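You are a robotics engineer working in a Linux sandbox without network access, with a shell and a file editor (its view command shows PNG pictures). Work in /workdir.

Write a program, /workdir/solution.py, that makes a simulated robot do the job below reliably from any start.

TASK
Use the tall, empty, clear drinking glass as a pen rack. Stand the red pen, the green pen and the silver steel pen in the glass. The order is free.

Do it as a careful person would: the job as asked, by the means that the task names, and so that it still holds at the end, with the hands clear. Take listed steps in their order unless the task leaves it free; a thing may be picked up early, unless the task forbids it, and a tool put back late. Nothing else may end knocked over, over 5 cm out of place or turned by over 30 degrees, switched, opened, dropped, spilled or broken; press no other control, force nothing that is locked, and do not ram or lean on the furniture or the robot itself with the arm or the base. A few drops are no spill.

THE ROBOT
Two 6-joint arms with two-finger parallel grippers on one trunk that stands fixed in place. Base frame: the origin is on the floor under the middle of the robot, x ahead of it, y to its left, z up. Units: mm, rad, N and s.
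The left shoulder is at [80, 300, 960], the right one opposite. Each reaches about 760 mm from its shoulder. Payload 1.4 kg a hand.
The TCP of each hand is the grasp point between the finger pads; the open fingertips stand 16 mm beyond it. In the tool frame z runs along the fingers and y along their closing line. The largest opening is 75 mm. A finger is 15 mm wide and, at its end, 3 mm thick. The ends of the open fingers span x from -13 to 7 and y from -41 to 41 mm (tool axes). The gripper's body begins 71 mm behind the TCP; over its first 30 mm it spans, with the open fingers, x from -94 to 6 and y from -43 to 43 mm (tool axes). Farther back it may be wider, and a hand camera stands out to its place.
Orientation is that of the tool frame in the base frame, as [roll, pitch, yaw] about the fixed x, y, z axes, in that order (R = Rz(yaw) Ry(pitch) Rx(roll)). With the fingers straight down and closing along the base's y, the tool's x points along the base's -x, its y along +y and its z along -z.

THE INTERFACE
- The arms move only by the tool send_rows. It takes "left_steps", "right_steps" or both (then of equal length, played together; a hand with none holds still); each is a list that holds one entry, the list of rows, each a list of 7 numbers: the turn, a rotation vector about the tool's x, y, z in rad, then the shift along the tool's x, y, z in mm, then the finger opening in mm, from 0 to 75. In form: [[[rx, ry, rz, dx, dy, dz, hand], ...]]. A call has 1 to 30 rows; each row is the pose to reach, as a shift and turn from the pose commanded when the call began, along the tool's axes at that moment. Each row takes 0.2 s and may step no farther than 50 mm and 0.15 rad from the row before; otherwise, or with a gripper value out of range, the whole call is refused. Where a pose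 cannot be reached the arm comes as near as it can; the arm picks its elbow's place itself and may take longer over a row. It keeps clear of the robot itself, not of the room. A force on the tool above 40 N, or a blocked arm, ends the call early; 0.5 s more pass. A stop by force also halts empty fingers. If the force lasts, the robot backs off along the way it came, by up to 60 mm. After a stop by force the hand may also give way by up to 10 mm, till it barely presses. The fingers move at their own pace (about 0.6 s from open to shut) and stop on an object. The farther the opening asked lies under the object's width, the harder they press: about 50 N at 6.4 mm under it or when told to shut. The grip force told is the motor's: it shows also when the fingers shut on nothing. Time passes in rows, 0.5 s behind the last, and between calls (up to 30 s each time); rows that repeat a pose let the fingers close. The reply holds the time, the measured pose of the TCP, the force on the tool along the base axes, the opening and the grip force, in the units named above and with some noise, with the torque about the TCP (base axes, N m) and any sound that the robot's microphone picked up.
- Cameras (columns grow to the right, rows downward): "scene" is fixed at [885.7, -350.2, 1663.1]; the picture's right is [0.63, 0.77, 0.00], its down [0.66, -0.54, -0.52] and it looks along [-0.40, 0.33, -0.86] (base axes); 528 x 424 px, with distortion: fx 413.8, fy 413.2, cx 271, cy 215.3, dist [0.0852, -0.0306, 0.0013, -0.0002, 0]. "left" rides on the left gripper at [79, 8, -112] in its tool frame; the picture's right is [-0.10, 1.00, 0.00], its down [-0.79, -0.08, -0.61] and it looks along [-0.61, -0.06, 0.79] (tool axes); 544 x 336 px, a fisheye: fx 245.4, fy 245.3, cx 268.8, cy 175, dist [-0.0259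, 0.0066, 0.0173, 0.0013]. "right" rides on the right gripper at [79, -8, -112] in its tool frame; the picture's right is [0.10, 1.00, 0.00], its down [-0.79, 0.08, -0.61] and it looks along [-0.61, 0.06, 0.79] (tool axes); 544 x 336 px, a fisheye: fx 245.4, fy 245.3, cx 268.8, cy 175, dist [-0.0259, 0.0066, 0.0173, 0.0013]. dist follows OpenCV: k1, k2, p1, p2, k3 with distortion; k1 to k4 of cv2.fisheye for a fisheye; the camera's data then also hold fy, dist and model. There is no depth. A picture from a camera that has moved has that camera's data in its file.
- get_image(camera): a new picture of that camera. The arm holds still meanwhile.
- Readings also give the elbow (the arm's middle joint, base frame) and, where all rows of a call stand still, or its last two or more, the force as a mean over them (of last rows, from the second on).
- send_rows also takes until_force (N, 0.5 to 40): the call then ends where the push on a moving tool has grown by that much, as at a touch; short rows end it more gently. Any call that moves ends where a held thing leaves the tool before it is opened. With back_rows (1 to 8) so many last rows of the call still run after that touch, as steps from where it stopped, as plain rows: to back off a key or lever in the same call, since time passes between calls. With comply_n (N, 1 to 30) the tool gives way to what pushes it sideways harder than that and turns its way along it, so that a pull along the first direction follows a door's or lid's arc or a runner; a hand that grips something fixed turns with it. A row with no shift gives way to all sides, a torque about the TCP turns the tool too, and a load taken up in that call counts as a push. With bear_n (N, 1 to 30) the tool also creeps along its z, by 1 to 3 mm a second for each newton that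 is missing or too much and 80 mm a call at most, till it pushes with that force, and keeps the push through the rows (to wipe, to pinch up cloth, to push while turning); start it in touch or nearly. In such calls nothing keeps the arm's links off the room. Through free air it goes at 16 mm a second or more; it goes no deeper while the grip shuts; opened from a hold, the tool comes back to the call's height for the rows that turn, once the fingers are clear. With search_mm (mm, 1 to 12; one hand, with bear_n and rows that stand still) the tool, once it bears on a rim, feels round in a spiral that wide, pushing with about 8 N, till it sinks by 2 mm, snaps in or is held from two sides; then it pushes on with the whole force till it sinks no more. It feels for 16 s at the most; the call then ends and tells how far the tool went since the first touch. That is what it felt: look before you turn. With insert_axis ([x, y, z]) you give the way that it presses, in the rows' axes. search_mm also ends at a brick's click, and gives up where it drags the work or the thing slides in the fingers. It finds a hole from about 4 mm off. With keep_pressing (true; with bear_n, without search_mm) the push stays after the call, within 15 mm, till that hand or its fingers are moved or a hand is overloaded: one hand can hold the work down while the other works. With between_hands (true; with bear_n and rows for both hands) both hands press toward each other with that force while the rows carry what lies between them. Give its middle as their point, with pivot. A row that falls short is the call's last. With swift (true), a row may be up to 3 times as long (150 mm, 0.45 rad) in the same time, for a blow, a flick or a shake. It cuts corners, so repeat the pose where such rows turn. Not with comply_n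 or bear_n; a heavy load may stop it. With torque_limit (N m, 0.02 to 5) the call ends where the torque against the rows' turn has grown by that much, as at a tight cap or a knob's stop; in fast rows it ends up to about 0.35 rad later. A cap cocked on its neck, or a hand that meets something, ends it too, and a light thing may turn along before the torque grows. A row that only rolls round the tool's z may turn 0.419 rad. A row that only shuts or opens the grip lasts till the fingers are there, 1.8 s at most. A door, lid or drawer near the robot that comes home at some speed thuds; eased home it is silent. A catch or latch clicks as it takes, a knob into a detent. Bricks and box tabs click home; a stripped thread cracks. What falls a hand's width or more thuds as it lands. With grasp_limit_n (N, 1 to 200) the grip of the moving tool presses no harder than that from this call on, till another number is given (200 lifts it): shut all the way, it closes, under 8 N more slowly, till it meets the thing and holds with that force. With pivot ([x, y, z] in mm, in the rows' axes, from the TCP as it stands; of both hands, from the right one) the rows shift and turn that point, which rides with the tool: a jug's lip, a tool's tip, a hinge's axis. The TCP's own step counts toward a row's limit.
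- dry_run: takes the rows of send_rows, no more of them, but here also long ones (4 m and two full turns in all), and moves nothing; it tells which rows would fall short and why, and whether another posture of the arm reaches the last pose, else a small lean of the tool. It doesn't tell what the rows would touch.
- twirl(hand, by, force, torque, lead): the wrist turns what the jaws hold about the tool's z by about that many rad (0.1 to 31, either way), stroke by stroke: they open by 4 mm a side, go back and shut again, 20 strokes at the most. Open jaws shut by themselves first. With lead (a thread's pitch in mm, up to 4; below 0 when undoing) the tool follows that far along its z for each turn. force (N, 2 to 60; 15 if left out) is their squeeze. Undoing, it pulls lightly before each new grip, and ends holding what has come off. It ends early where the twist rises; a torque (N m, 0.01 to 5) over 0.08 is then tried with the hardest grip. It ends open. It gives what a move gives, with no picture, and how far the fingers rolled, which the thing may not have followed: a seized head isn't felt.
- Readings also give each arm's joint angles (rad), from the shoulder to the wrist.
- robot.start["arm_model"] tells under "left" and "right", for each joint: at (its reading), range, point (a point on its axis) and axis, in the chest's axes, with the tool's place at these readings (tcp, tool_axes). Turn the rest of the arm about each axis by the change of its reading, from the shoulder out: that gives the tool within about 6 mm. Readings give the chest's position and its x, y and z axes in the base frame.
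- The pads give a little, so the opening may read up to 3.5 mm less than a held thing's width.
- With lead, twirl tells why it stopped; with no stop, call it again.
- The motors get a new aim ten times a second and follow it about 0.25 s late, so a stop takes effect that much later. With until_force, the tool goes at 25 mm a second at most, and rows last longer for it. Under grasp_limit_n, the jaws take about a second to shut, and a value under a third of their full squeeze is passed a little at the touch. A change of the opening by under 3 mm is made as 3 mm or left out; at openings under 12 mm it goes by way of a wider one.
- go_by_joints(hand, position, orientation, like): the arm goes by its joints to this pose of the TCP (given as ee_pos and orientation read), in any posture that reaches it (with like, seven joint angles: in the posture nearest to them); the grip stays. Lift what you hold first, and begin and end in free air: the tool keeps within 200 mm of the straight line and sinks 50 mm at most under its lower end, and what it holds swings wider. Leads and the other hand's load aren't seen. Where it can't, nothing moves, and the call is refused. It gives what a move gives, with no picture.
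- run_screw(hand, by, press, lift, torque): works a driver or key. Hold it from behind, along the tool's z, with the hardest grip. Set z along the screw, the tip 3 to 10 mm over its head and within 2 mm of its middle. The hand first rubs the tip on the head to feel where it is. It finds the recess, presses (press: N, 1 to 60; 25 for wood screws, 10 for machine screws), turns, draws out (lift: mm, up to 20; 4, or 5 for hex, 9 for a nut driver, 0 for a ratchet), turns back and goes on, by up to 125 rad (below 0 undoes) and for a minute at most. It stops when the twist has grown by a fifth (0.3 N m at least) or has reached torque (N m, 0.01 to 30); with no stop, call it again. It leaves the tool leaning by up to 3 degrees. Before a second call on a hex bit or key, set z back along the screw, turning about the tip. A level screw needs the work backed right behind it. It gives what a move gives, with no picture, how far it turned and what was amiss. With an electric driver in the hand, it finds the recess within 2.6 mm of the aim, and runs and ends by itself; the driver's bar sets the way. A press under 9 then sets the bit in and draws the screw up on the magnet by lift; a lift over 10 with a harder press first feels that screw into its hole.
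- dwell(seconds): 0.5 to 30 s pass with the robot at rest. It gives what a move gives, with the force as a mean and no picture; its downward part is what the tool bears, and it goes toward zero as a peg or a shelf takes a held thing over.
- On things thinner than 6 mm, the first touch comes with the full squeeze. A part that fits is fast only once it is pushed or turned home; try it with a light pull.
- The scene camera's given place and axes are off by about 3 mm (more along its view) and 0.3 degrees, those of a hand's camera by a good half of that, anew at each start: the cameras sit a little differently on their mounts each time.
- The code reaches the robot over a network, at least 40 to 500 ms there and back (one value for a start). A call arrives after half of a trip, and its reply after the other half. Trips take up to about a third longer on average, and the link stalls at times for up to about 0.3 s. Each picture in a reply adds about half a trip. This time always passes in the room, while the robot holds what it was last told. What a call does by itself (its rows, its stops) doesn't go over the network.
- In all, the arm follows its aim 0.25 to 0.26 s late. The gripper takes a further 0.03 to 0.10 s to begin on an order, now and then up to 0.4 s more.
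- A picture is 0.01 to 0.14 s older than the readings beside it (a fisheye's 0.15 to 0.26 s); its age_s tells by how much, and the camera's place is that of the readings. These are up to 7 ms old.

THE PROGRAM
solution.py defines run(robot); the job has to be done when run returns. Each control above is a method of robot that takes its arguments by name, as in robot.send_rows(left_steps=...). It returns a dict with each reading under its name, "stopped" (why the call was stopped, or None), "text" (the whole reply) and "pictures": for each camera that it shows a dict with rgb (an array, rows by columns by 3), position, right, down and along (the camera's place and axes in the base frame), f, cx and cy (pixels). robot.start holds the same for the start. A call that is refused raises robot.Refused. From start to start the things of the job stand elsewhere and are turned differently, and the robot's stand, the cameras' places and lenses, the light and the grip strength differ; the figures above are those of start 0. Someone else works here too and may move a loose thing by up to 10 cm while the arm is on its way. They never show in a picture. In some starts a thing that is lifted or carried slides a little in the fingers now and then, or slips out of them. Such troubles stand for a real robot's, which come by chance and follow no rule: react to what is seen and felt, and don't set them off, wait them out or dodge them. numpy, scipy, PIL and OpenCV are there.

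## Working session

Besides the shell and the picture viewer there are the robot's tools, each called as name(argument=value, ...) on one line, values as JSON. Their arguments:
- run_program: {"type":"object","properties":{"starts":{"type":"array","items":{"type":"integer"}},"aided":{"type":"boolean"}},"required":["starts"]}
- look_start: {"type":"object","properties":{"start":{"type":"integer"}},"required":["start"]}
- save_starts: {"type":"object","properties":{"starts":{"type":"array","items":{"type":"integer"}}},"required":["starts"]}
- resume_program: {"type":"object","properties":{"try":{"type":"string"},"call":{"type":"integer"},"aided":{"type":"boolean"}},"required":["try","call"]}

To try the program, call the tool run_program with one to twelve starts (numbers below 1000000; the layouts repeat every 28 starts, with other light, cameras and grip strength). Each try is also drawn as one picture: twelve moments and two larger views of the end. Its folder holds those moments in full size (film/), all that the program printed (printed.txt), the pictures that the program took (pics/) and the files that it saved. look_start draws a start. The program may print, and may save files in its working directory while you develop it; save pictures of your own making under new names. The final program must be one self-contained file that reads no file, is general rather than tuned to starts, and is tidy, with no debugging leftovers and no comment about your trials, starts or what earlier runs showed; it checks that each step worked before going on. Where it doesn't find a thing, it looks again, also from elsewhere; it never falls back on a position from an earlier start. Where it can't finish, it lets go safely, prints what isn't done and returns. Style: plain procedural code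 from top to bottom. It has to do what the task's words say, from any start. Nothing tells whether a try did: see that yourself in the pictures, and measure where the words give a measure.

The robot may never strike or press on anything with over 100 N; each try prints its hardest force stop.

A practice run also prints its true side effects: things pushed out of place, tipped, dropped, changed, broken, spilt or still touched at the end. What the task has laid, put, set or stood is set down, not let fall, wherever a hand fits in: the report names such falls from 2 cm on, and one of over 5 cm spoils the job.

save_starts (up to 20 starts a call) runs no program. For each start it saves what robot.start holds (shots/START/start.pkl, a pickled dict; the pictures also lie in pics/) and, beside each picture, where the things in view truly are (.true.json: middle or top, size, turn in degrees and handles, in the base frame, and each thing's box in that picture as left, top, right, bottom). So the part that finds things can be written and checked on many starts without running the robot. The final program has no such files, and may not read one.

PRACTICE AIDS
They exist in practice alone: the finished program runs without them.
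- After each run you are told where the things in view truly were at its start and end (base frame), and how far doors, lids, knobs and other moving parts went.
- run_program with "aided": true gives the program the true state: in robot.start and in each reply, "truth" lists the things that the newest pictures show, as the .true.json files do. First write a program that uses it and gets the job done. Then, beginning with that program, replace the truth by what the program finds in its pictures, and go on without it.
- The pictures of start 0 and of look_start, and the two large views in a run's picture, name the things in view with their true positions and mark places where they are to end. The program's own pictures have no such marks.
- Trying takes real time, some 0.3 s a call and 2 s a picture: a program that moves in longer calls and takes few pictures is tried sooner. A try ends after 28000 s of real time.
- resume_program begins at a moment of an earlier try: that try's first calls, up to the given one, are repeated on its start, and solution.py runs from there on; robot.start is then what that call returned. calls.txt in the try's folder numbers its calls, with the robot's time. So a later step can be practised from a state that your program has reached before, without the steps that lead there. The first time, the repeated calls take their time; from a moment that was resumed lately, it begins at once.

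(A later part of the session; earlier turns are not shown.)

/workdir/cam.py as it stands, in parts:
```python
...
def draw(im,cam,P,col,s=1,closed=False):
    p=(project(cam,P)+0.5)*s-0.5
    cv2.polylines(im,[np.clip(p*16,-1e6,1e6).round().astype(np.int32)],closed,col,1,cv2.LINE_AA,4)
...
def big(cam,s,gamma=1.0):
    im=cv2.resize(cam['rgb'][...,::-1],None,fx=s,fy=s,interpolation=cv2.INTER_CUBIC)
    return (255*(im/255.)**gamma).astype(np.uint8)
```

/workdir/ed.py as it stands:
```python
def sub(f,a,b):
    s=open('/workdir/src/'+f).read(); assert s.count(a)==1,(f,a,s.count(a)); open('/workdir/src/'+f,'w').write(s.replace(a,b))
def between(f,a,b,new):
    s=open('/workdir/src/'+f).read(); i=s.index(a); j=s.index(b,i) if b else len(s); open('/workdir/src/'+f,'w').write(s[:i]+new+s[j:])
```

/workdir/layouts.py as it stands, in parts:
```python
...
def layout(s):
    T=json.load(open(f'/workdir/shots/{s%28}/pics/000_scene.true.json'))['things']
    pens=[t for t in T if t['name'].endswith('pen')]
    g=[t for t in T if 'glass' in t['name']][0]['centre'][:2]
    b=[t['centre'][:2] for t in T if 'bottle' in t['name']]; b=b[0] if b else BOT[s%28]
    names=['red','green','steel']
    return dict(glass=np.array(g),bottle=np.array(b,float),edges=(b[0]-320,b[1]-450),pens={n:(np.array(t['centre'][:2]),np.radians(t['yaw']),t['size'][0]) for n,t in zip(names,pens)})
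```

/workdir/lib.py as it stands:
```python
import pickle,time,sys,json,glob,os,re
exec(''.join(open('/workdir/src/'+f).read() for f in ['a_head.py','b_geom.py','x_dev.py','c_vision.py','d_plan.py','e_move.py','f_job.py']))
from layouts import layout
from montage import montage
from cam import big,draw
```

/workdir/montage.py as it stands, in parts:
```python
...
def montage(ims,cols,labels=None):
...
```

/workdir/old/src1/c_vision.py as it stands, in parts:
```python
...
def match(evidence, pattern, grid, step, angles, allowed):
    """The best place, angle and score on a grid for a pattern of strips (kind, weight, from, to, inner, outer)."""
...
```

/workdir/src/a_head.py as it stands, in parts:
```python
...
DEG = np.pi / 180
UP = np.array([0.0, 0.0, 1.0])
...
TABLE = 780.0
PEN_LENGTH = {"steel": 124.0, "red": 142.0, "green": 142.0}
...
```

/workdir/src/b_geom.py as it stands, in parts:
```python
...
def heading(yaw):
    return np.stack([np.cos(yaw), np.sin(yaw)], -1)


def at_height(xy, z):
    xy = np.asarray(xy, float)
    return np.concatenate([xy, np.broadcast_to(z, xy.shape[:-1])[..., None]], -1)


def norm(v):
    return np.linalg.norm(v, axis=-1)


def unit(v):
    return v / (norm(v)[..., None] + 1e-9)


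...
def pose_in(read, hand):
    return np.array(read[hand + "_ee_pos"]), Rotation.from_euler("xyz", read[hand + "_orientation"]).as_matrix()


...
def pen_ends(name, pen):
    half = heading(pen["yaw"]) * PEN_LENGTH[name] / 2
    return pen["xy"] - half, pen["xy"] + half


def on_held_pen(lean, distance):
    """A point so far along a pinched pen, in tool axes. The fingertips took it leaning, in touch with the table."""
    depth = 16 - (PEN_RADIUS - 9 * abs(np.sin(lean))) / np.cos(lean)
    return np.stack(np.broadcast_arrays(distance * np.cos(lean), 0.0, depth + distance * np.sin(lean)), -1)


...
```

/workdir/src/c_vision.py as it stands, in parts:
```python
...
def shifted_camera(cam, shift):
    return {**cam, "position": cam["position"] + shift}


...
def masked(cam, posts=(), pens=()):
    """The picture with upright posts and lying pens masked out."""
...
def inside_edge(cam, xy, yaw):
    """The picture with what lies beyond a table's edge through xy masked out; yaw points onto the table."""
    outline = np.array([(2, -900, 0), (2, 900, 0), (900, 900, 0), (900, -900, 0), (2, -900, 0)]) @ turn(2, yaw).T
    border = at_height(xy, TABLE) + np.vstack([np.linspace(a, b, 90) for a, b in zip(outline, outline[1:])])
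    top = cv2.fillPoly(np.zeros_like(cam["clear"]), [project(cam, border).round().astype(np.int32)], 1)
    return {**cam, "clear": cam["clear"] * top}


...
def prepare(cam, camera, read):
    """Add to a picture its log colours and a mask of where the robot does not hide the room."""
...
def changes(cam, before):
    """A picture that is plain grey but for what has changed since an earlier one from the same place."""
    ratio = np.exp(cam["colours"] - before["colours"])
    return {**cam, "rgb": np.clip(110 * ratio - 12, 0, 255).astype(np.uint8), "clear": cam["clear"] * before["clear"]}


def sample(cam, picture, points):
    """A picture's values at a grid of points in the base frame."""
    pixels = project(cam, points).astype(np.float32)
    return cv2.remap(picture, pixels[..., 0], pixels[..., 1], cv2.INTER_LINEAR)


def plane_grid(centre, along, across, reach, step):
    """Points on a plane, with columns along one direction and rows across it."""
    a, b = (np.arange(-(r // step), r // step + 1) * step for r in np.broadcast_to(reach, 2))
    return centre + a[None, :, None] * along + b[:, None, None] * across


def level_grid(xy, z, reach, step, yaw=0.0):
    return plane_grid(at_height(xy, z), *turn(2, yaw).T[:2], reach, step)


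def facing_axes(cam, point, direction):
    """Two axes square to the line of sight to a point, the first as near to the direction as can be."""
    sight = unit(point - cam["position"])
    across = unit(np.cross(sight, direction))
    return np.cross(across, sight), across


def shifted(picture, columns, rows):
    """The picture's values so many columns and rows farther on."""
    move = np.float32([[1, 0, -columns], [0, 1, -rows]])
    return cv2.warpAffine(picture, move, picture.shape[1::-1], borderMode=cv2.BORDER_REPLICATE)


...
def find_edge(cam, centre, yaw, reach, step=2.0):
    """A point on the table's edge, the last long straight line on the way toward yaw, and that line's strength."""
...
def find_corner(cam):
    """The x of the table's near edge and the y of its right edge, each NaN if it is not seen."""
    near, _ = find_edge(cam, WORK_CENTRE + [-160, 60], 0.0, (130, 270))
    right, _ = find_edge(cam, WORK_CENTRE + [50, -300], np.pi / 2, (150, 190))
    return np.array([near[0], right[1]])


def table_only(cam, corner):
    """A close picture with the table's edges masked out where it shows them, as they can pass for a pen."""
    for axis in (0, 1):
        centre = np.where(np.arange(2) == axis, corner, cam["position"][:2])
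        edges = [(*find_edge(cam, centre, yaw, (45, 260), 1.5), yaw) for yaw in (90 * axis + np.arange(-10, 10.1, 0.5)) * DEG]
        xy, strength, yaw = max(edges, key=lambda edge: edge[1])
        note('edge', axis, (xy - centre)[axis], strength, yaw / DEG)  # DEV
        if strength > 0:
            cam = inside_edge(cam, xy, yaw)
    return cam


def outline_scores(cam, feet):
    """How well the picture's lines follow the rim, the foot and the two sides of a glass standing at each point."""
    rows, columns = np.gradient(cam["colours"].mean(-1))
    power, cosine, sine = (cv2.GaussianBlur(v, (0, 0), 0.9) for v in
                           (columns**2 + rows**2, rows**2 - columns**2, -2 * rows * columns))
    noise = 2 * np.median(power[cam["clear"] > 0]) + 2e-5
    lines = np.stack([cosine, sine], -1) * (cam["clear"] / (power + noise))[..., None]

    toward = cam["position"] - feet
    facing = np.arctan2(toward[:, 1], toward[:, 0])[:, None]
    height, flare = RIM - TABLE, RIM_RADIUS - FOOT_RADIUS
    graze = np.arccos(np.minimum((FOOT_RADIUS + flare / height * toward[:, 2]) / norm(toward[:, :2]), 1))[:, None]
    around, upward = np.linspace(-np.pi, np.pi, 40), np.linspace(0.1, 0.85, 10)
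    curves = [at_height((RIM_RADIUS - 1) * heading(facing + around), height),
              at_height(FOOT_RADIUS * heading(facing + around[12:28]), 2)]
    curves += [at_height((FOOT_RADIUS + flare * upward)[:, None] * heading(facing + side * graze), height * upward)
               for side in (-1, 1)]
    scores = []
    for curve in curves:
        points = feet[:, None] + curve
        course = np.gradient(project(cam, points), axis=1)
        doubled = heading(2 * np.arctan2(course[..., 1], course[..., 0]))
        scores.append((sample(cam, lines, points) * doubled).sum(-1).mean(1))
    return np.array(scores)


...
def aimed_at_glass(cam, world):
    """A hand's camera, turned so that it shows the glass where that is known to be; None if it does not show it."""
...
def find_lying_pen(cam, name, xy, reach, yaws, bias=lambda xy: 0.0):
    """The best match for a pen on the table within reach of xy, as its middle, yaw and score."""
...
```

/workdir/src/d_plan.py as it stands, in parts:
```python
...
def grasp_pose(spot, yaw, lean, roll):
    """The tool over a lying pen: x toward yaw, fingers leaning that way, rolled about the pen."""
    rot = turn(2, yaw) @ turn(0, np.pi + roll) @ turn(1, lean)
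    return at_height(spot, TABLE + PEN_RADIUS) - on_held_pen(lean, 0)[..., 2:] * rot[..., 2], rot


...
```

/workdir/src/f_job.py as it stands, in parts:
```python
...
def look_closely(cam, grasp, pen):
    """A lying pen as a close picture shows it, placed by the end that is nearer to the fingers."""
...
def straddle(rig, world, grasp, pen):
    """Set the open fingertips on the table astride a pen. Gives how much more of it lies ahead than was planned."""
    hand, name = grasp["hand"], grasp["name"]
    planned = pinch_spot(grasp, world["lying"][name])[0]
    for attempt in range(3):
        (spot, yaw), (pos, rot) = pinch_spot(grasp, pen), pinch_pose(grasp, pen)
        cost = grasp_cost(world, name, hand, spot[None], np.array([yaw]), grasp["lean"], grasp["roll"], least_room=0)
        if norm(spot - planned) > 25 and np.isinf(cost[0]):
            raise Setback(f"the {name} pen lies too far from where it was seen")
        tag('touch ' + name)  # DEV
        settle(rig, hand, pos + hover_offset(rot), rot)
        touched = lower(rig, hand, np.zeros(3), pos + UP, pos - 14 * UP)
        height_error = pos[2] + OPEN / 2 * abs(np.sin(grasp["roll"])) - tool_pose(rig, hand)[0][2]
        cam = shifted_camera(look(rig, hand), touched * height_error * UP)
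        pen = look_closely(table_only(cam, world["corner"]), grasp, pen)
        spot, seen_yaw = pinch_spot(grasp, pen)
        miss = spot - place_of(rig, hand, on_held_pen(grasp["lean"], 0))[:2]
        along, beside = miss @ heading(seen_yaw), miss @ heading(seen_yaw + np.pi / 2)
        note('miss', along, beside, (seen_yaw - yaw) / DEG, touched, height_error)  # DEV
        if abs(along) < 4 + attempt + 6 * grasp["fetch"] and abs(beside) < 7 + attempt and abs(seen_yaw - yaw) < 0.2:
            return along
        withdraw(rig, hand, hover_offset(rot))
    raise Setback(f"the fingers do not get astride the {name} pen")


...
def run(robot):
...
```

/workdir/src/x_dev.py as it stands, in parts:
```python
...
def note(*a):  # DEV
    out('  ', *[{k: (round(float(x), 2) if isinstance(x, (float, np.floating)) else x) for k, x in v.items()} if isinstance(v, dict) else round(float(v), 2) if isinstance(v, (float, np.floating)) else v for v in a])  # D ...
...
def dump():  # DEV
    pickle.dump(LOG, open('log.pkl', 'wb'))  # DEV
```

View /workdir/start0/pics/000_scene.png

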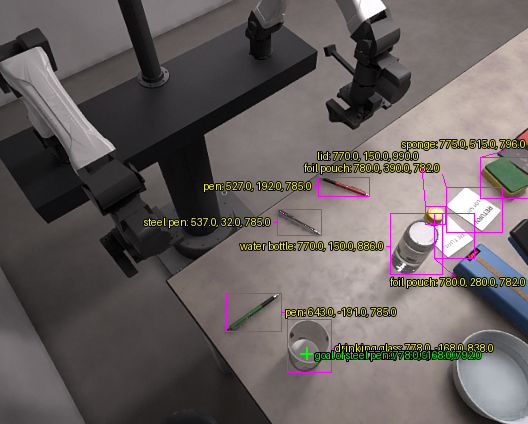

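```bash
cd /workdir && export OMP_NUM_THREADS=1 && cat layouts.py | head -30 && cat > tmp/edgestat.py <<'EOF'
import sys; sys.path.insert(0,'.')
from lib import *
import lib; lib.note=lambda *a:None
from multiprocessing import Pool
def fe(cam, centre, yaw, reach, step, q, minlen, thr):
    grid = level_grid(centre, TABLE, reach, step, yaw)
    grey = sample(cam, cam["colours"], grid).mean(-1)
    clear = cv2.erode(sample(cam, cam["clear"], grid), np.ones((5, 5), np.uint8)) > 0
    slope = np.sort(np.where(clear, abs(shifted(grey, 1, 0) - shifted(grey, -1, 0)), np.inf), 0)
    length = clear.sum(0)
    strength = np.where(length * step > minlen, slope[(length *q).astype(int), np.arange(len(length))], 0)
    lines = np.flatnonzero((strength > max(thr, 0.3 * strength.max())) & (strength > np.roll(strength, 1)))
    return (grid[:, lines[-1], :2].mean(0), strength.max(), length[lines[-1]]*step) if len(lines) else (np.full(2, np.nan), 0.0,0)
def one(run):
    L=pickle.load(open(run+'/log.pkl','rb')); o=[]
    for i,e in enumerate(L):
        if not(re.match('hover|touch',e['tag']) and e['camera']!='scene'): continue
        cam=prepare(e['cam'],e['camera'],e['read']); name=e['tag'].split()[1]; pen=e['world']['lying'][name]; corner=e['world']['corner']
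        pos,rot=pose_in(e['read'],e['camera']); lean=np.arcsin(rot[2,0])
        if e['tag'].startswith('touch'): cam=shifted_camera(cam,(grasp_pose(pos[:2],0,lean,0)[0][2]-pos[2])*UP)
        for axis in (0,1):
            if pen['xy'][axis]-corner[axis]>130: continue
            centre = np.where(np.arange(2) == axis, corner, cam["position"][:2]); s=f"{run[-2:]}/{i}{e['tag'][0]} ax{axis} pen {pen['xy'][axis]-corner[axis]:.0f} {((pen['yaw']/DEG-90*axis)%180)-90:4.0f} l{lean/DEG:3.0f}"
            for q,ml,thr in ((1/3,100,.04),(0.2,100,.03),(0.25,210,.03)):
                E=[(*fe(cam,centre,yaw,(45,260),1.5,q,ml,thr),yaw) for yaw in (90 * axis + np.arange(-10, 10.1, 0.5)) * DEG]
                xy,st,ln,yaw=max(E,key=lambda e:e[1]); s+=f" | {(xy-centre)[axis]:4.0f} {st:.2f} L{ln:3.0f} {yaw/DEG-90*axis:4.1f}"
            o.append(s)
    return o
with Pool(2) as p:
    for o in p.map(one,sorted(glob.glob('runs/012_*'))): print('\n'.join(o))
EOF
time python tmp/edgestat.py
```

```text
import json,numpy as np
BOT={4:(770,200),12:(720,250),21:(770,250)}
def layout(s):
    T=json.load(open(f'/workdir/shots/{s%28}/pics/000_scene.true.json'))['things']
    pens=[t for t in T if t['name'].endswith('pen')]
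    g=[t for t in T if 'glass' in t['name']][0]['centre'][:2]
    b=[t['centre'][:2] for t in T if 'bottle' in t['name']]; b=b[0] if b else BOT[s%28]
    names=['red','green','steel']
    return dict(glass=np.array(g),bottle=np.array(b,float),edges=(b[0]-320,b[1]-450),pens={n:(np.array(t['centre'][:2]),np.radians(t['yaw']),t['size'][0]) for n,t in zip(names,pens)})
56/1h ax0 pen 80  -72 l-25 |    9 0.98 L314  3.0 |    9 0.94 L314  3.0 |    9 0.96 L314  3.0
56/2t ax0 pen 80  -72 l-25 |    7 1.06 L130  3.5 |    6 1.00 L126  2.5 |   12 0.03 L219  6.0
56/4h ax0 pen 76  -79 l-30 |    1 0.87 L234 -1.0 |    1 0.83 L234 -1.0 |    1 0.84 L234 -1.0
56/5t ax0 pen 76  -79 l-31 |    7 1.07 L351 -1.5 |    7 0.90 L351 -1.5 |    7 0.99 L351 -1.5
56/7h ax0 pen 100  -21 l-20 |    3 0.31 L208 -0.5 |    3 0.28 L208 -0.5 |  nan 0.00 L  0 -10.0
56/8t ax0 pen 100  -21 l-21 |    4 0.27 L226  0.0 |    4 0.25 L226  0.0 |    4 0.25 L226  0.0
56/11h ax0 pen 102  -20 l 30 |    6 0.44 L182 -0.5 |    6 0.43 L182 -0.5 |  nan 0.00 L  0 -10.0
56/12t ax0 pen 102  -20 l 32 |    6 0.45 L171  1.0 |    8 0.43 L168  0.0 |  nan 0.00 L  0 -10.0
56/23h ax0 pen 68  -65 l-30 |   13 0.89 L338  2.5 |   13 0.82 L338  2.5 |   13 0.85 L338  2.5
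56/24t ax0 pen 68  -65 l-31 |    6 1.07 L184  2.0 |    7 1.01 L180  2.5 |  nan 0.00 L  0 -10.0
56/25t ax0 pen 68  -65 l-31 |    9 0.95 L228  2.5 |   10 0.91 L230  3.0 |    9 0.92 L228  2.5
56/26t ax0 pen 68  -65 l-31 |    7 1.00 L240  3.0 |    7 0.98 L240  3.0 |    7 0.98 L240  3.0
56/29h ax0 pen 54   13 l 10 |    6 0.64 L154 -1.5 |    6 0.62 L154 -1.5 |  nan 0.00 L  0 -10.0
56/30t ax0 pen 54   13 l 11 |    7 0.65 L126 -1.0 |    9 0.63 L124 -1.5 |  nan 0.00 L  0 -10.0
56/41h ax1 pen 104   85 l 15 |    0 0.27 L348  0.5 |    0 0.23 L348  0.5 |    0 0.25 L348  0.5
56/42t ax1 pen 104   85 l 15 |    3 0.15 L238  0.5 |    3 0.14 L238  0.5 |    3 0.15 L238  0.5
57/2h ax0 pen 58   29 l  0 |    4 0.55 L250 -1.5 |    4 0.44 L250 -1.5 |    4 0.48 L250 -1.5
57/3t ax0 pen 58   29 l -0 |    0 1.14 L136 -1.5 |    0 1.07 L136 -1.5 |    4 0.04 L212 -8.0
57/4t ax0 pen 58   29 l -2 |    1 1.10 L132 -1.5 |    1 1.02 L132 -1.5 |  nan 0.00 L  0 -10.0
57/23h ax0 pen 48  -12 l 10 |    0 0.75 L141 -1.5 |    0 0.72 L141 -1.5 |  nan 0.00 L  0 -10.0
57/24t ax0 pen 48  -12 l 10 |   -1 0.86 L111 -2.0 |   -1 0.84 L111 -2.0 |  nan 0.00 L  0 -10.0
57/36h ax0 pen 80  -66 l  0 |    4 0.77 L148 -1.5 |    4 0.73 L148 -1.5 |  nan 0.00 L  0 -10.0
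57/37t ax0 pen 80  -66 l -1 |  nan 0.00 L  0 -10.0 |  nan 0.00 L  0 -10.0 |  nan 0.00 L  0 -10.0
57/52h ax0 pen 68  -47 l 15 |    1 0.51 L260 -1.5 |    1 0.45 L260 -2.0 |    1 0.46 L260 -1.5
57/53t ax0 pen 68  -47 l 16 |    1 0.58 L183 -2.5 |    1 0.53 L183 -2.5 |  nan 0.00 L  0 -10.0
60/1h ax0 pen 82   54 l-30 |   -3 1.06 L198  0.5 |   -4 1.03 L198  1.0 |  nan 0.00 L  0 -10.0
60/8h ax0 pen 30    2 l 25 |   -4 0.96 L111  0.5 |   -4 0.92 L111  0.5 |  nan 0.00 L  0 -10.0
60/9t ax0 pen 30    2 l 26 |   31 0.35 L152  4.0 |   31 0.22 L152  4.0 |  nan 0.00 L  0 -10.0
60/20h ax0 pen 122   50 l-20 |   -6 0.92 L178  0.5 |   -7 0.86 L178  1.0 |  nan 0.00 L  0 -10.0
60/21t ax0 pen 122   50 l-21 |   -6 1.09 L201  1.0 |   -6 1.00 L201  1.0 |  nan 0.00 L  0 -10.0
60/24h ax0 pen 42    1 l 25 |   -4 0.98 L128  1.0 |   -4 0.95 L128  0.5 |  nan 0.00 L  0 -10.0
60/25t ax0 pen 42    1 l 26 |   43 0.80 L153  3.5 |   -6 0.60 L100  3.5 |  nan 0.00 L  0 -10.0
60/35h ax1 pen 58  -41 l-40 |   22 0.10 L279 -4.5 |   22 0.06 L279 -4.0 |   22 0.08 L279 -4.5
60/36t ax1 pen 58  -41 l-41 |   31 0.12 L207 -6.0 |  nan 0.00 L  0 -10.0 |   31 0.03 L212 -3.5
60/39h ax0 pen 38    1 l 25 |   -4 0.94 L116  0.5 |   -4 0.91 L116  0.5 |  nan 0.00 L  0 -10.0
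60/40t ax0 pen 38    1 l 26 |   40 1.06 L152  1.0 |   40 1.04 L152  1.0 |  nan 0.00 L  0 -10.0
61/2h ax0 pen 72   19 l 10 |    0 0.43 L154 -1.0 |    0 0.39 L156 -1.5 |  nan 0.00 L  0 -10.0
61/2h ax1 pen 126  -71 l 10 |    3 0.31 L162 -0.5 |    3 0.31 L162 -0.5 |  nan 0.00 L  0 -10.0
61/3t ax0 pen 72   19 l 10 |   -0 0.44 L136 -0.5 |    0 0.37 L135  0.0 |  nan 0.00 L  0 -10.0
61/3t ax1 pen 126  -71 l 10 |   30 0.08 L100  0.5 |   30 0.07 L100  0.5 |  nan 0.00 L  0 -10.0
61/15h ax0 pen 57  -38 l 15 |   -3 0.67 L255  2.5 |   -3 0.64 L255  2.5 |   -3 0.65 L255  2.5
61/16t ax0 pen 57  -38 l 17 |   -6 0.90 L174  2.5 |   -6 0.86 L174  2.5 |  nan 0.00 L  0 -10.0
61/19h ax0 pen 58  -39 l 15 |    3 0.59 L303  3.0 |    4 0.53 L304  3.5 |    4 0.54 L304  3.5
61/20t ax0 pen 58  -39 l 15 |    7 0.71 L288  3.5 |    7 0.65 L288  3.5 |    7 0.67 L288  3.5
61/21t ax0 pen 58  -39 l 14 |    7 0.59 L284  3.5 |    6 0.45 L282  3.0 |    7 0.50 L284  3.5
61/31h ax1 pen 42  -12 l-40 |    6 0.27 L195 -1.0 |    6 0.25 L195 -1.0 |  nan 0.00 L  0 -10.0
61/32t ax1 pen 42  -12 l-41 |   -3 0.38 L130  0.0 |   -3 0.33 L130 -0.5 |  nan 0.00 L  0 -10.0
61/33t ax1 pen 42  -12 l-42 |   -3 0.32 L138 -0.5 |   -3 0.30 L138 -0.5 |  nan 0.00 L  0 -10.0
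61/36h ax0 pen 74   31 l 15 |    0 0.39 L220 -1.0 |    0 0.35 L220 -1.0 |    0 0.36 L220 -1.0
61/36h ax1 pen 126  -59 l 15 |   15 0.27 L222 -0.5 |   13 0.24 L220 -1.0 |   15 0.25 L222 -0.5
61/37t ax0 pen 74   31 l 15 |    1 0.48 L160 -1.0 |    1 0.43 L160 -1.0 |  nan 0.00 L  0 -10.0
61/37t ax1 pen 126  -59 l 15 |   33 0.29 L228 -0.5 |  nan 0.00 L  0 -10.0 |   33 0.28 L228 -0.5
63/2h ax0 pen 45  -55 l  5 |   -6 0.73 L261  0.0 |   -6 0.69 L261  0.0 |   -6 0.71 L261  0.0
63/3t ax0 pen 45  -55 l  4 |   -3 0.81 L278  0.0 |   -3 0.76 L278  0.0 |   -3 0.77 L278  0.0
63/15h ax0 pen 128   27 l  5 |   -9 0.38 L194 -1.5 |   -9 0.36 L194 -1.5 |  nan 0.00 L  0 -10.0
63/16t ax0 pen 128   27 l  5 |   -7 0.31 L152 -1.5 |   -7 0.29 L152 -1.5 |  nan 0.00 L  0 -10.0
63/26h ax1 pen 80  -82 l-19 |    9 1.08 L210  4.0 |    9 1.06 L210  4.0 |    9 0.84 L212  3.0
63/27t ax1 pen 80  -82 l-19 |   10 1.09 L213  3.0 |   10 1.05 L213  3.0 |   10 1.07 L213  3.0
63/30h ax0 pen 116   57 l 15 |    3 0.46 L264  2.5 |    3 0.41 L264  2.5 |    3 0.43 L264  2.5
63/31t ax0 pen 116   57 l 16 |    4 0.40 L186  2.0 |    4 0.36 L186  2.0 |  nan 0.00 L  0 -10.0
64/1h ax0 pen 93  -28 l-20 |   -4 0.70 L202 -2.5 |   -4 0.67 L202 -2.5 |  nan 0.00 L  0 -10.0
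64/1h ax1 pen 122   62 l-20 |    3 1.11 L140 -2.5 |    3 1.05 L140 -2.5 |  nan 0.00 L  0 -10.0
64/2t ax0 pen 93  -28 l-21 |   -4 0.80 L216 -2.5 |   -4 0.73 L216 -2.5 |   -4 0.77 L216 -2.5
64/2t ax1 pen 122   62 l-21 |  nan 0.00 L  0 -10.0 |  nan 0.00 L  0 -10.0 |  nan 0.00 L  0 -10.0
64/5h ax0 pen 102   48 l 25 |  nan 0.00 L  0 -10.0 |  nan 0.00 L  0 -10.0 |  nan 0.00 L  0 -10.0
64/5h ax1 pen 69  -42 l 25 |  -16 0.36 L312 -2.0 |  -16 0.32 L312 -2.0 |  -16 0.34 L312 -2.0
64/6t ax0 pen 102   48 l 26 |  nan 0.00 L  0 -10.0 |  nan 0.00 L  0 -10.0 |  nan 0.00 L  0 -10.0
64/6t ax1 pen 69  -42 l 26 |   -9 0.12 L291 -5.0 |   -9 0.09 L291 -5.5 |   -9 0.10 L291 -5.5
64/21h ax0 pen 42   -1 l 15 |    1 1.02 L114 -3.0 |    1 0.98 L114 -3.0 |  nan 0.00 L  0 -10.0
64/24h ax0 pen 100   -1 l 15 |    1 0.80 L195 -2.5 |    1 0.77 L195 -2.5 |  -31 0.03 L216 -8.5
64/25t ax0 pen 100   -1 l 16 |    4 0.84 L152 -3.0 |    4 0.80 L152 -3.0 |  nan 0.00 L  0 -10.0
64/29h ax0 pen 101   -4 l 25 |    0 0.77 L194 -2.5 |    0 0.72 L194 -2.5 |  nan 0.00 L  0 -10.0
64/30t ax0 pen 101   -4 l 26 |    1 0.96 L159 -2.5 |    1 0.94 L159 -2.5 |  nan 0.00 L  0 -10.0
64/40h ax1 pen 46  -42 l-39 |    7 0.10 L255 -0.5 |  nan 0.00 L  0 -10.0 |    7 0.05 L252 -1.0
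64/41t ax1 pen 46  -42 l-41 |    7 0.16 L189  1.5 |    6 0.07 L189  2.0 |  nan 0.00 L  0 -10.0
64/44h ax0 pen 32    3 l 20 |    1 0.94 L106 -2.0 |    1 0.83 L106 -2.0 |  nan 0.00 L  0 -10.0
64/45t ax0 pen 32    3 l 21 |   38 0.51 L150  0.0 |   42 0.19 L150  0.5 |  nan 0.00 L  0 -10.0
66/2h ax0 pen 48   19 l 10 |   13 0.99 L194 -6.0 |   13 0.96 L194 -6.0 |   10 0.75 L219 -6.5
66/5h ax0 pen 92   16 l 10 |   12 0.91 L202 -6.0 |   12 0.84 L202 -6.0 |   12 0.47 L213 -7.0
66/6t ax0 pen 92   16 l 11 |   15 0.82 L212 -6.0 |   15 0.74 L212 -6.0 |   15 0.78 L212 -6.0
66/29h ax0 pen 120   83 l-15 |  nan 0.00 L  0 -10.0 |  nan 0.00 L  0 -10.0 |  nan 0.00 L  0 -10.0
66/30t ax0 pen 120   83 l-15 |  nan 0.00 L  0 -10.0 |  nan 0.00 L  0 -10.0 |  nan 0.00 L  0 -10.0
66/33h ax0 pen 38    6 l 15 |   12 0.97 L110 -6.5 |   12 0.94 L110 -6.5 |  nan 0.00 L  0 -10.0
66/34t ax0 pen 38    6 l 16 |   12 0.44 L102 -10.0 |    6 0.26 L102 -6.0 |  nan 0.00 L  0 -10.0
66/35t ax0 pen 38    6 l 15 |   13 0.56 L100 -10.0 |   13 0.34 L100 -10.0 |  nan 0.00 L  0 -10.0
68/2h ax0 pen 66  -28 l 10 |   -3 0.60 L284  0.0 |   -3 0.51 L284  0.0 |   -3 0.54 L284  0.0
68/3t ax0 pen 66  -28 l 11 |   -3 0.74 L279 -0.5 |   -3 0.64 L279 -0.5 |   -3 0.66 L279 -0.5
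68/14h ax0 pen 126  -49 l-10 |   -3 0.58 L178 -0.5 |   -3 0.53 L178 -0.5 |  nan 0.00 L  0 -10.0
68/15t ax0 pen 126  -49 l-10 |   -2 0.60 L194  0.0 |   -3 0.53 L192 -0.5 |  nan 0.00 L  0 -10.0
68/18h ax0 pen 64   16 l 15 |   -9 0.57 L192  5.0 |   -9 0.54 L192  5.0 |  -12 0.04 L212 -4.0
68/19t ax0 pen 64   16 l 17 |  -10 0.78 L153  5.0 |  -10 0.75 L153  5.0 |  nan 0.00 L  0 -10.0
69/2h ax0 pen 21   11 l  5 |    6 0.84 L104 -5.5 |    6 0.79 L104 -5.5 |  nan 0.00 L  0 -10.0
69/3t ax0 pen 21   11 l  5 |    7 1.13 L152 -4.5 |    7 1.08 L152 -4.5 |  nan 0.00 L  0 -10.0
69/4t ax0 pen 21   11 l  5 |    7 1.03 L152 -4.0 |    7 0.98 L152 -4.0 |  nan 0.00 L  0 -10.0
69/5t ax0 pen 21   11 l  4 |    7 1.10 L152 -5.0 |    7 1.05 L152 -5.0 |  nan 0.00 L  0 -10.0
69/8h ax0 pen 20   10 l 30 |   -1 0.72 L183 -4.5 |   -1 0.65 L183 -4.5 |  nan 0.00 L  0 -10.0
69/9t ax0 pen 20   10 l 32 |   -3 1.03 L156 -4.0 |   -3 1.00 L156 -4.0 |  nan 0.00 L  0 -10.0
69/10t ax0 pen 20   10 l 30 |   -3 1.05 L154 -4.0 |   -3 1.00 L154 -4.0 |  nan 0.00 L  0 -10.0
69/13h ax0 pen 20   10 l  5 |    6 0.91 L102 -5.0 |    6 0.88 L102 -5.0 |  nan 0.00 L  0 -10.0
69/14t ax0 pen 20   10 l  5 |   24 0.46 L153  6.5 |   27 0.07 L129 10.0 |  nan 0.00 L  0 -10.0
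69/26h ax0 pen 103   -7 l 30 |   -1 0.57 L202 -5.0 |   -1 0.44 L202 -5.0 |  nan 0.00 L  0 -10.0
69/27t ax0 pen 103   -7 l 31 |   -1 0.57 L162 -5.0 |   -1 0.46 L162 -5.0 |  nan 0.00 L  0 -10.0
69/28t ax0 pen 103   -7 l 30 |   -3 0.41 L166 -5.5 |   -3 0.38 L166 -5.5 |  nan 0.00 L  0 -10.0
69/38h ax1 pen 116   15 l-25 |    4 0.34 L189  0.5 |    4 0.29 L189  0.5 |  nan 0.00 L  0 -10.0
69/39t ax1 pen 116   15 l-26 |   -6 0.21 L206  2.5 |    1 0.17 L210  0.5 |  nan 0.00 L  0 -10.0
69/42h ax0 pen 40   -5 l 15 |   -6 0.62 L116 -5.0 |   -6 0.60 L116 -5.0 |  nan 0.00 L  0 -10.0
69/43t ax0 pen 40   -5 l 16 |  -10 0.79 L100 -5.0 |  -10 0.77 L100 -5.0 |  nan 0.00 L  0 -10.0
75/2h ax0 pen 122  -62 l 25 |   -0 0.55 L210 -1.0 |   -0 0.53 L210 -1.0 |    6 0.07 L212  1.5
75/3t ax0 pen 122  -62 l 26 |    1 0.46 L182 -1.0 |    1 0.44 L182 -1.0 |  nan 0.00 L  0 -10.0
75/15h ax0 pen 118   16 l  5 |    1 0.50 L176 -1.5 |    1 0.47 L176 -1.0 |  nan 0.00 L  0 -10.0
75/16t ax0 pen 118   16 l  5 |    3 0.38 L158 -1.0 |    3 0.36 L158 -1.0 |  nan 0.00 L  0 -10.0
75/26h ax1 pen 34   -4 l-35 |   -4 0.72 L159  2.5 |   -3 0.69 L154  2.0 |  nan 0.00 L  0 -10.0
75/27t ax1 pen 34   -4 l-37 |  -13 0.89 L102  4.0 |  -16 0.87 L108  4.0 |  nan 0.00 L  0 -10.0
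75/30h ax0 pen 28   -3 l  5 |   -9 0.33 L105  0.5 |   -9 0.27 L105  0.5 |  nan 0.00 L  0 -10.0
75/31t ax0 pen 28   -3 l  6 |   34 0.18 L150  0.0 |   36 0.12 L130  9.5 |  nan 0.00 L  0 -10.0
76/5h ax0 pen 68  -43 l  5 |    7 0.66 L236 -1.5 |    7 0.61 L236 -1.5 |    7 0.64 L236 -1.5
76/6t ax0 pen 68  -43 l  5 |   10 0.50 L164 -2.0 |   10 0.47 L164 -2.0 |  nan 0.00 L  0 -10.0
76/17h ax0 pen 106  -78 l-35 |   27 0.04 L148 10.0 |  nan 0.00 L  0 -10.0 |  nan 0.00 L  0 -10.0
76/18t ax0 pen 106  -78 l-35 |  nan 0.00 L  0 -10.0 |  nan 0.00 L  0 -10.0 |  nan 0.00 L  0 -10.0
76/19t ax0 pen 106  -78 l-36 |  nan 0.00 L  0 -10.0 |  nan 0.00 L  0 -10.0 |  nan 0.00 L  0 -10.0
76/22h ax0 pen 109   17 l 15 |   10 0.64 L160 -1.5 |   10 0.59 L160 -1.5 |  nan 0.00 L  0 -10.0
76/23t ax0 pen 109   17 l 16 |   13 0.50 L164 -2.0 |   13 0.45 L164 -2.0 |  nan 0.00 L  0 -10.0
76/33h ax1 pen 73   35 l-41 |   -3 1.13 L184 -0.5 |   -3 1.10 L184 -0.5 |  nan 0.00 L  0 -10.0
76/34t ax1 pen 73   35 l-41 |   -3 0.91 L234 -1.0 |   -3 0.86 L234 -1.0 |   -3 0.88 L234 -1.0
76/37h ax0 pen 49    1 l 15 |    9 0.95 L110 -1.0 |    9 0.91 L110 -0.5 |  nan 0.00 L  0 -10.0
76/38t ax0 pen 49    1 l 15 |    9 0.86 L104 -1.5 |    9 0.82 L104 -1.5 |  nan 0.00 L  0 -10.0
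81/2h ax0 pen 48   24 l 10 |    9 1.06 L212  0.0 |    9 1.03 L212  0.0 |    9 1.04 L212  0.0
81/3t ax0 pen 48   24 l 10 |   10 1.08 L156  0.5 |   10 1.05 L156  0.5 |  -10 0.03 L270 -10.0
81/21h ax0 pen 73  -32 l 10 |    9 0.60 L232  0.5 |    9 0.51 L232  0.5 |    9 0.54 L232  0.5
81/22t ax0 pen 73  -32 l 10 |   10 0.69 L147  0.5 |   10 0.66 L147  0.5 |  nan 0.00 L  0 -10.0
81/32h ax1 pen 128  -32 l-40 |   37 0.17 L220 -5.0 |   36 0.08 L220 -4.5 |   36 0.12 L220 -4.5
81/33t ax1 pen 128  -32 l-41 |  nan 0.00 L  0 -10.0 |  nan 0.00 L  0 -10.0 |  nan 0.00 L  0 -10.0
81/36h ax0 pen 76   46 l 15 |  nan 0.00 L  0 -10.0 |  nan 0.00 L  0 -10.0 |  nan 0.00 L  0 -10.0
81/36h ax1 pen 116  -44 l 15 |   30 0.32 L267 -1.5 |   24 0.10 L264 -3.5 |   24 0.11 L264 -3.5
81/37t ax0 pen 76   46 l 16 |    9 0.33 L180  1.5 |  nan 0.00 L  0 -10.0 |  nan 0.00 L  0 -10.0
81/37t ax1 pen 116  -44 l 16 |  nan 0.00 L  0 -10.0 |  nan 0.00 L  0 -10.0 |  nan 0.00 L  0 -10.0
81/38t ax0 pen 76   46 l 15 |  nan 0.00 L  0 -10.0 |  nan 0.00 L  0 -10.0 |  nan 0.00 L  0 -10.0
81/38t ax1 pen 116  -44 l 15 |  nan 0.00 L  0 -10.0 |  nan 0.00 L  0 -10.0 |  nan 0.00 L  0 -10.0
real	0m20.871s
user	0m38.974s
sys	0m0.419s
```

```bash
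cd /workdir && export OMP_NUM_THREADS=1 && python - <<'EOF'
from ed import *
between('c_vision.py','def table_only','def outline_scores','''def table_only(cam, corner, pens=()):
    """A close picture with the table's edges masked out where it shows them, as they can pass for a pen."""
    bare = masked(cam, pens=pens)
    for axis in (0, 1):
        centre = np.where(np.arange(2) == axis, corner - 10, cam["position"][:2])
        yaws = (90 * axis + np.arange(-9, 9.1, 0.5)) * DEG
        edges = [(*find_edge(bare, centre, yaw, (30, 260), 1.5), yaw) for yaw in yaws]
        xy, strength, yaw = max(edges, key=lambda edge: edge[1])
        note('edge', axis, (xy - corner)[axis], strength, yaw / DEG)  # DEV
        if strength > 0.1:
            cam = inside_edge(cam, xy, yaw)
    return cam


''')
sub('f_job.py','table_only(cam, world["corner"]), grasp, pen)','table_only(cam, world["corner"], [(name, pen)]), grasp, pen)')
EOF
cat > tmp/traceview.py <<'EOF'
import sys; sys.path.insert(0,'.')
from lib import *
import lib; lib.note=lambda *a:None
from multiprocessing import Pool
def one(a):
    ims=[];lab=[]
    run,idx=a.split(':'); r=run.split('_'); L=pickle.load(open(f'runs/{int(r[0]):03d}_start{r[1]}/log.pkl','rb'))
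    ids=[i for i,e in enumerate(L) if re.match('hover|touch',e['tag']) and e['camera']!='scene'][:int(idx[1:])] if idx[0]=='n' else map(int,idx.split(','))
    tr=None
    for i in ids:
        e=L[i]; cam=prepare(e['cam'],e['camera'],e['read']); name=e['tag'].split()[1]; pen=e['world']['lying'][name]
        pos,rot=pose_in(e['read'],e['camera']); lean=np.arcsin(rot[2,0])
        if e['tag'].startswith('touch'):
            cam=shifted_camera(cam,(grasp_pose(pos[:2],0,lean,0)[0][2]-pos[2])*UP); seen=tr
            cam=table_only(cam,e['world']['corner'],[(name,tr)])
        else:
            cam=table_only(cam,e['world']['corner'])
            seen=find_lying_pen(cam,name,pen['xy'],45,pen['yaw']+np.arange(-15,16,5)*DEG)
        flip=0 if heading(seen['yaw'])@rot[:2,0]>0 else np.pi
        ahead=PEN_LENGTH[name]/2+(pen['xy']-pos[:2])@heading(pen['yaw']+flip)
        lib.TRACE_MATCH=-1
        tr=look_closely(cam,dict(name=name,flip=flip,ahead=ahead+5),seen)
        im=big(cam,1,0.8); im[cam['clear']==0,0]=140
        a,b=pen_ends(name,tr); n=heading(tr['yaw']+np.pi/2)*9; draw(im,cam,at_height(np.vstack([np.linspace(a+n,b+n,9),np.linspace(b-n,a-n,9)]),785),(0,255,255),1,True)
        ims.append(cv2.resize(im[:260,130:410],None,fx=0.8,fy=0.8,interpolation=cv2.INTER_AREA)); lab.append(f"{r[1]}/{i}{e['tag'][0]} l{lean/DEG:.0f} {seen['score']:.2f} {tr['score']:.2f}")
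    return ims,lab
with Pool(2) as p: R=p.map(one,sys.argv[1:])
cv2.imwrite('tmp/m1.png',montage(sum([r[0] for r in R],[]),8,sum([r[1] for r in R],[])))
EOF
python tmp/traceview.py 12_60:8,9,24,25,35,36,39,40 12_64:44,45,40,41,5,6 12_69:2,3,4,5,8,9,13,14,42,43 12_75:26,27,30,31 12_66:33,34,35 12_76:37,38 12_61:31,32,33,36,37 12_81:32,33
```

```text
(no output)
```

View /workdir/tmp/m1.png

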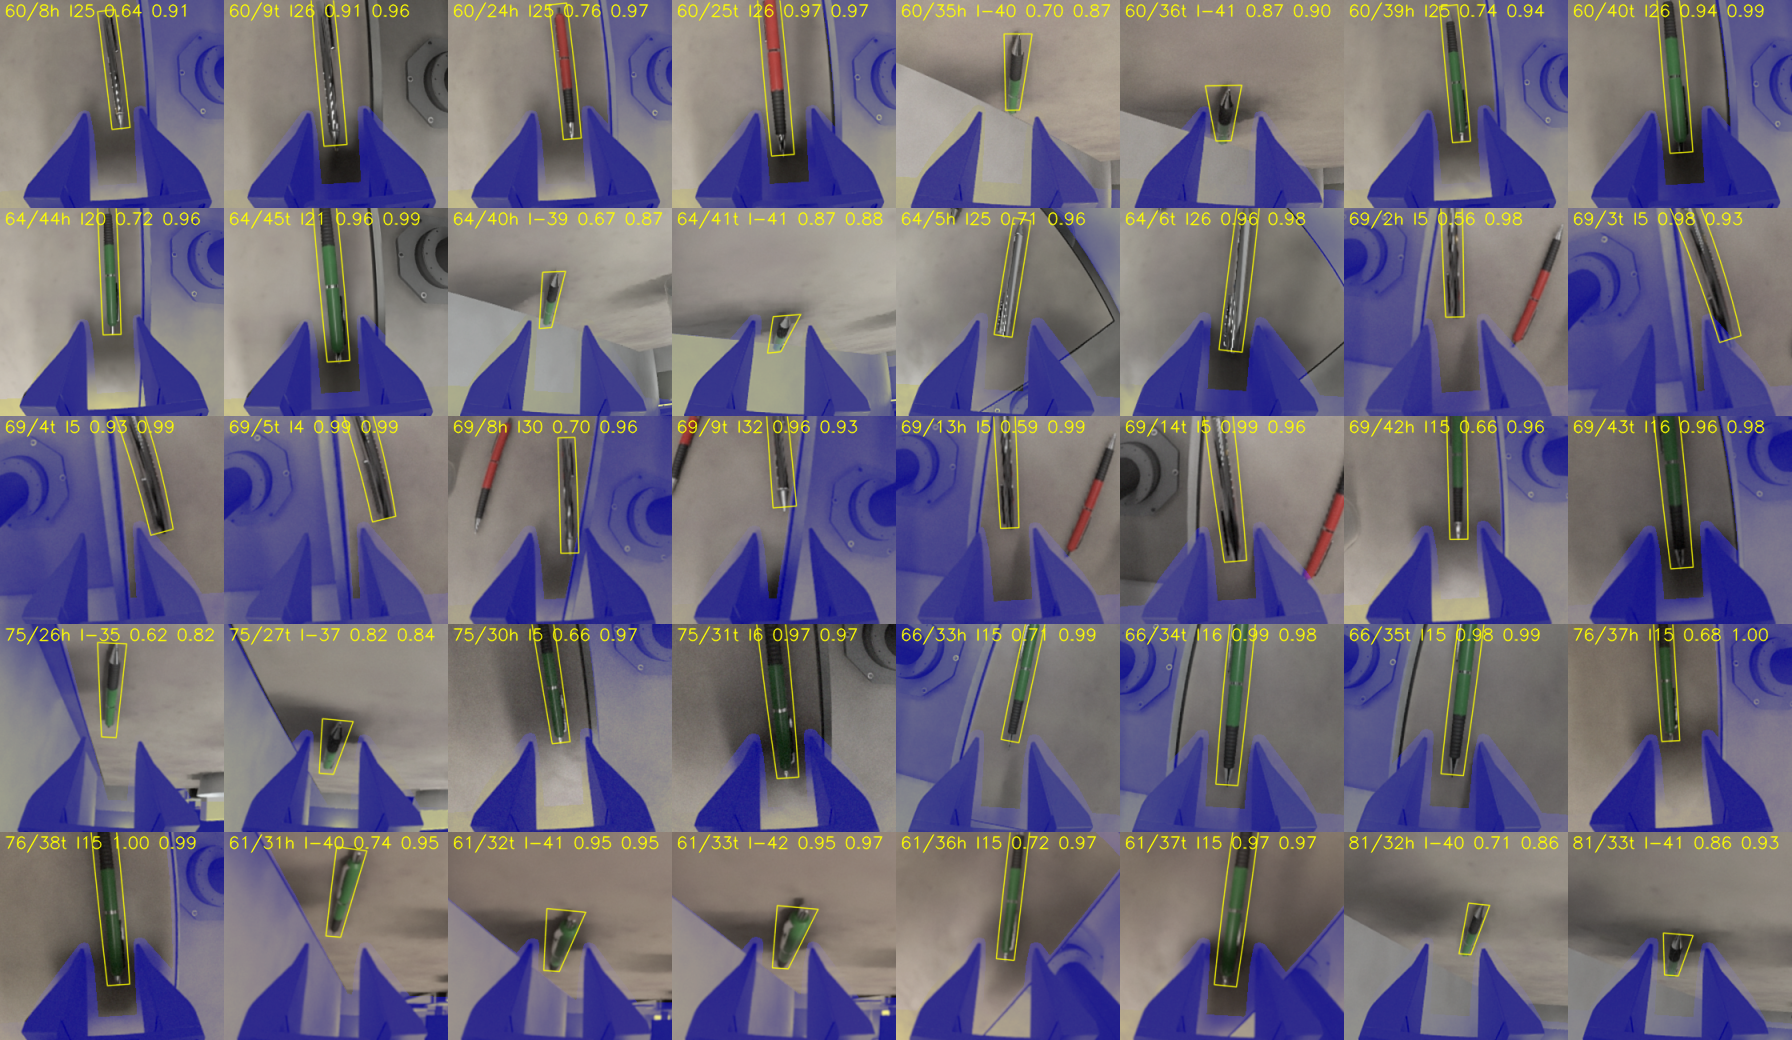

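```bash
cd /workdir && export OMP_NUM_THREADS=1 && cat > tmp/cornertest.py <<'EOF'
import sys; sys.path.insert(0,'.')
from lib import *
E=[]
for s in range(120):
    f=f'shots/{s}/start.pkl'
    if not os.path.exists(f): continue
    st=pickle.load(open(f,'rb')); cam=prepare(st['pictures']['scene'],'scene',st)
    e=find_corner(cam)-layout(s)['edges']; E.append(e)
    if not (abs(e)<12).all(): print(s,e)
E=np.array(E); print(len(E),np.isnan(E).sum(0),np.nanstd(E,0))
EOF
python tmp/cornertest.py
cat > tmp/mkset.py <<'EOF'
import sys; sys.path.insert(0,'.')
from lib import *
S=[]
for run in sorted(glob.glob('runs/012_*')):
    L=pickle.load(open(run+'/log.pkl','rb'))
    bs=bw=None; n=0
    for i,e in enumerate(L):
        t=e['tag'].split()
        if t[0]=='survey': bs=i
        if t[0]=='watch': bw=i; n=0
        if t[0]=='above' and e['camera']=='scene' and i+1<len(L) and L[i+1]['tag']==e['tag'] and L[i+1]['camera']!='scene':
            held=[(h,g) for h,g in e['held'].items() if g]
            if not held: continue
            h,g=held[0]; T=(e['truth'] or [])+(L[i+1]['truth'] or [])
            gl=[np.array(t['centre']) for t in T if 'glass' in t['name']]; p=[t for t in T if t['name'].endswith('pen') and t['centre'][2]>900]
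            if not p: continue
            pos,rot=pose_in(e['read'],h); tip=pos+rot@on_held_pen(g['lean'],g['ahead']); down=unit(tip-pos-rot@on_held_pen(g['lean'],0))
            mid=tip-down*PEN_LENGTH[g['name']]/2
            w=L[i+1]['world']
            off=np.array(p[0]['centre'])-at_height(gl[0][:2]-w['glass'],0)-mid
            same=norm(L[bw]['cam']['position']-L[i+1]['cam']['position'])
            n+=1
            second=L[i+2] if i+2<len(L) and L[i+2]['tag'].startswith('second') else None
            S.append(dict(run=run,i=i,n=n,scene=e,watch=L[i+1],second=second,bs=L[bs],bw=L[bw],world=w,grasp=g,hand=h,tip=tip,down=down,off=off,same=same,true=p[0]))
pickle.dump(S,open('tmp/held.pkl','wb')); print(len(S), 'same',np.percentile([s['same'] for s in S],[0,50,90,100]))
print(np.array([s['off'] for s in S]).std(0), S[0]['true'])
EOF
python tmp/mkset.py
```

```text
3 [12.  0.]
7 [12.  6.]
8 [12.  8.]
12 [12.  0.]
13 [ 8. 12.]
22 [12.  2.]
23 [20.  0.]
24 [12.  6.]
28 [12.  0.]
29 [ 8. nan]
32 [14.  0.]
50 [14.  2.]
51 [16.  4.]
55 [16.  8.]
60 [ 12. -10.]
63 [12.  0.]
67 [12.  2.]
72 [10. nan]
73 [12. -2.]
84 [ 2. nan]
86 [12. -6.]
87 [14.  4.]
88 [14. 14.]
90 [12.  0.]
93 [12.  8.]
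95 [  2. -12.]
97 [ 8. nan]
100 [ 6. nan]
101 [10. nan]
105 [ 8. 12.]
115 [16.  4.]
116 [ 12. -14.]
119 [12.  4.]
120 [0 6] [4.69 4.72]
76 same [  0.54   1.07   1.37 241.02]
[ 6.44  7.01 14.21] {'name': 'steel pen', 'centre': [758.0, -169.0, 1018.0], 'size': [124.0, 12.0, 10.0], 'yaw': 4.0, 'tilt': 105, 'foot_top_z': [957.0, 1080.0]}
```

```bash
cd /workdir && export OMP_NUM_THREADS=1 && cat > tmp/hv.py <<'EOF'
import sys; sys.path.insert(0,'.')
from lib import *
import lib; lib.note=lambda *a:None
S=pickle.load(open('tmp/held.pkl','rb'))
def P(e): return prepare(e['cam'],e['camera'],e['read'])
ims=[];lab=[]
sel=[k for k,s in enumerate(S) if s['n']==int(sys.argv[1])][int(sys.argv[2]):int(sys.argv[3])]
for k in sel:
    s=S[k]; w=s['world']; name=s['grasp']['name']
    for key,b in (('scene','bs'),('watch','bw')):
        cam=P(s[key])
        if key=='watch':
            lib.GLASS_MATCH=0; cam=aimed_at_glass(cam,w)
        mid=s['tip']-50*s['down']; al,ac=facing_axes(cam,mid,s['down']); grid=plane_grid(mid,ac,al,(72,112),1.0)
        ch=changes(cam,P(s[b]))
        raw=(255*(sample(cam,cam['rgb'],grid)[...,::-1]/255)**0.8).astype(np.uint8); raw[sample(cam,cam['clear'],grid)==0,0]=160
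        d=np.clip((sample(cam,ch['rgb'],grid)[...,::-1].astype(float)-98)*3+128,0,255).astype(np.uint8)
        ims+=[raw,d]; lab+=[f"{k} {s['run'][-2:]}/{s['i']}" if key=='scene' else name,'']
cv2.imwrite('tmp/m1.png',montage(ims,12,lab))
EOF
python tmp/hv.py 1 0 15
```

```text
(no output)
```

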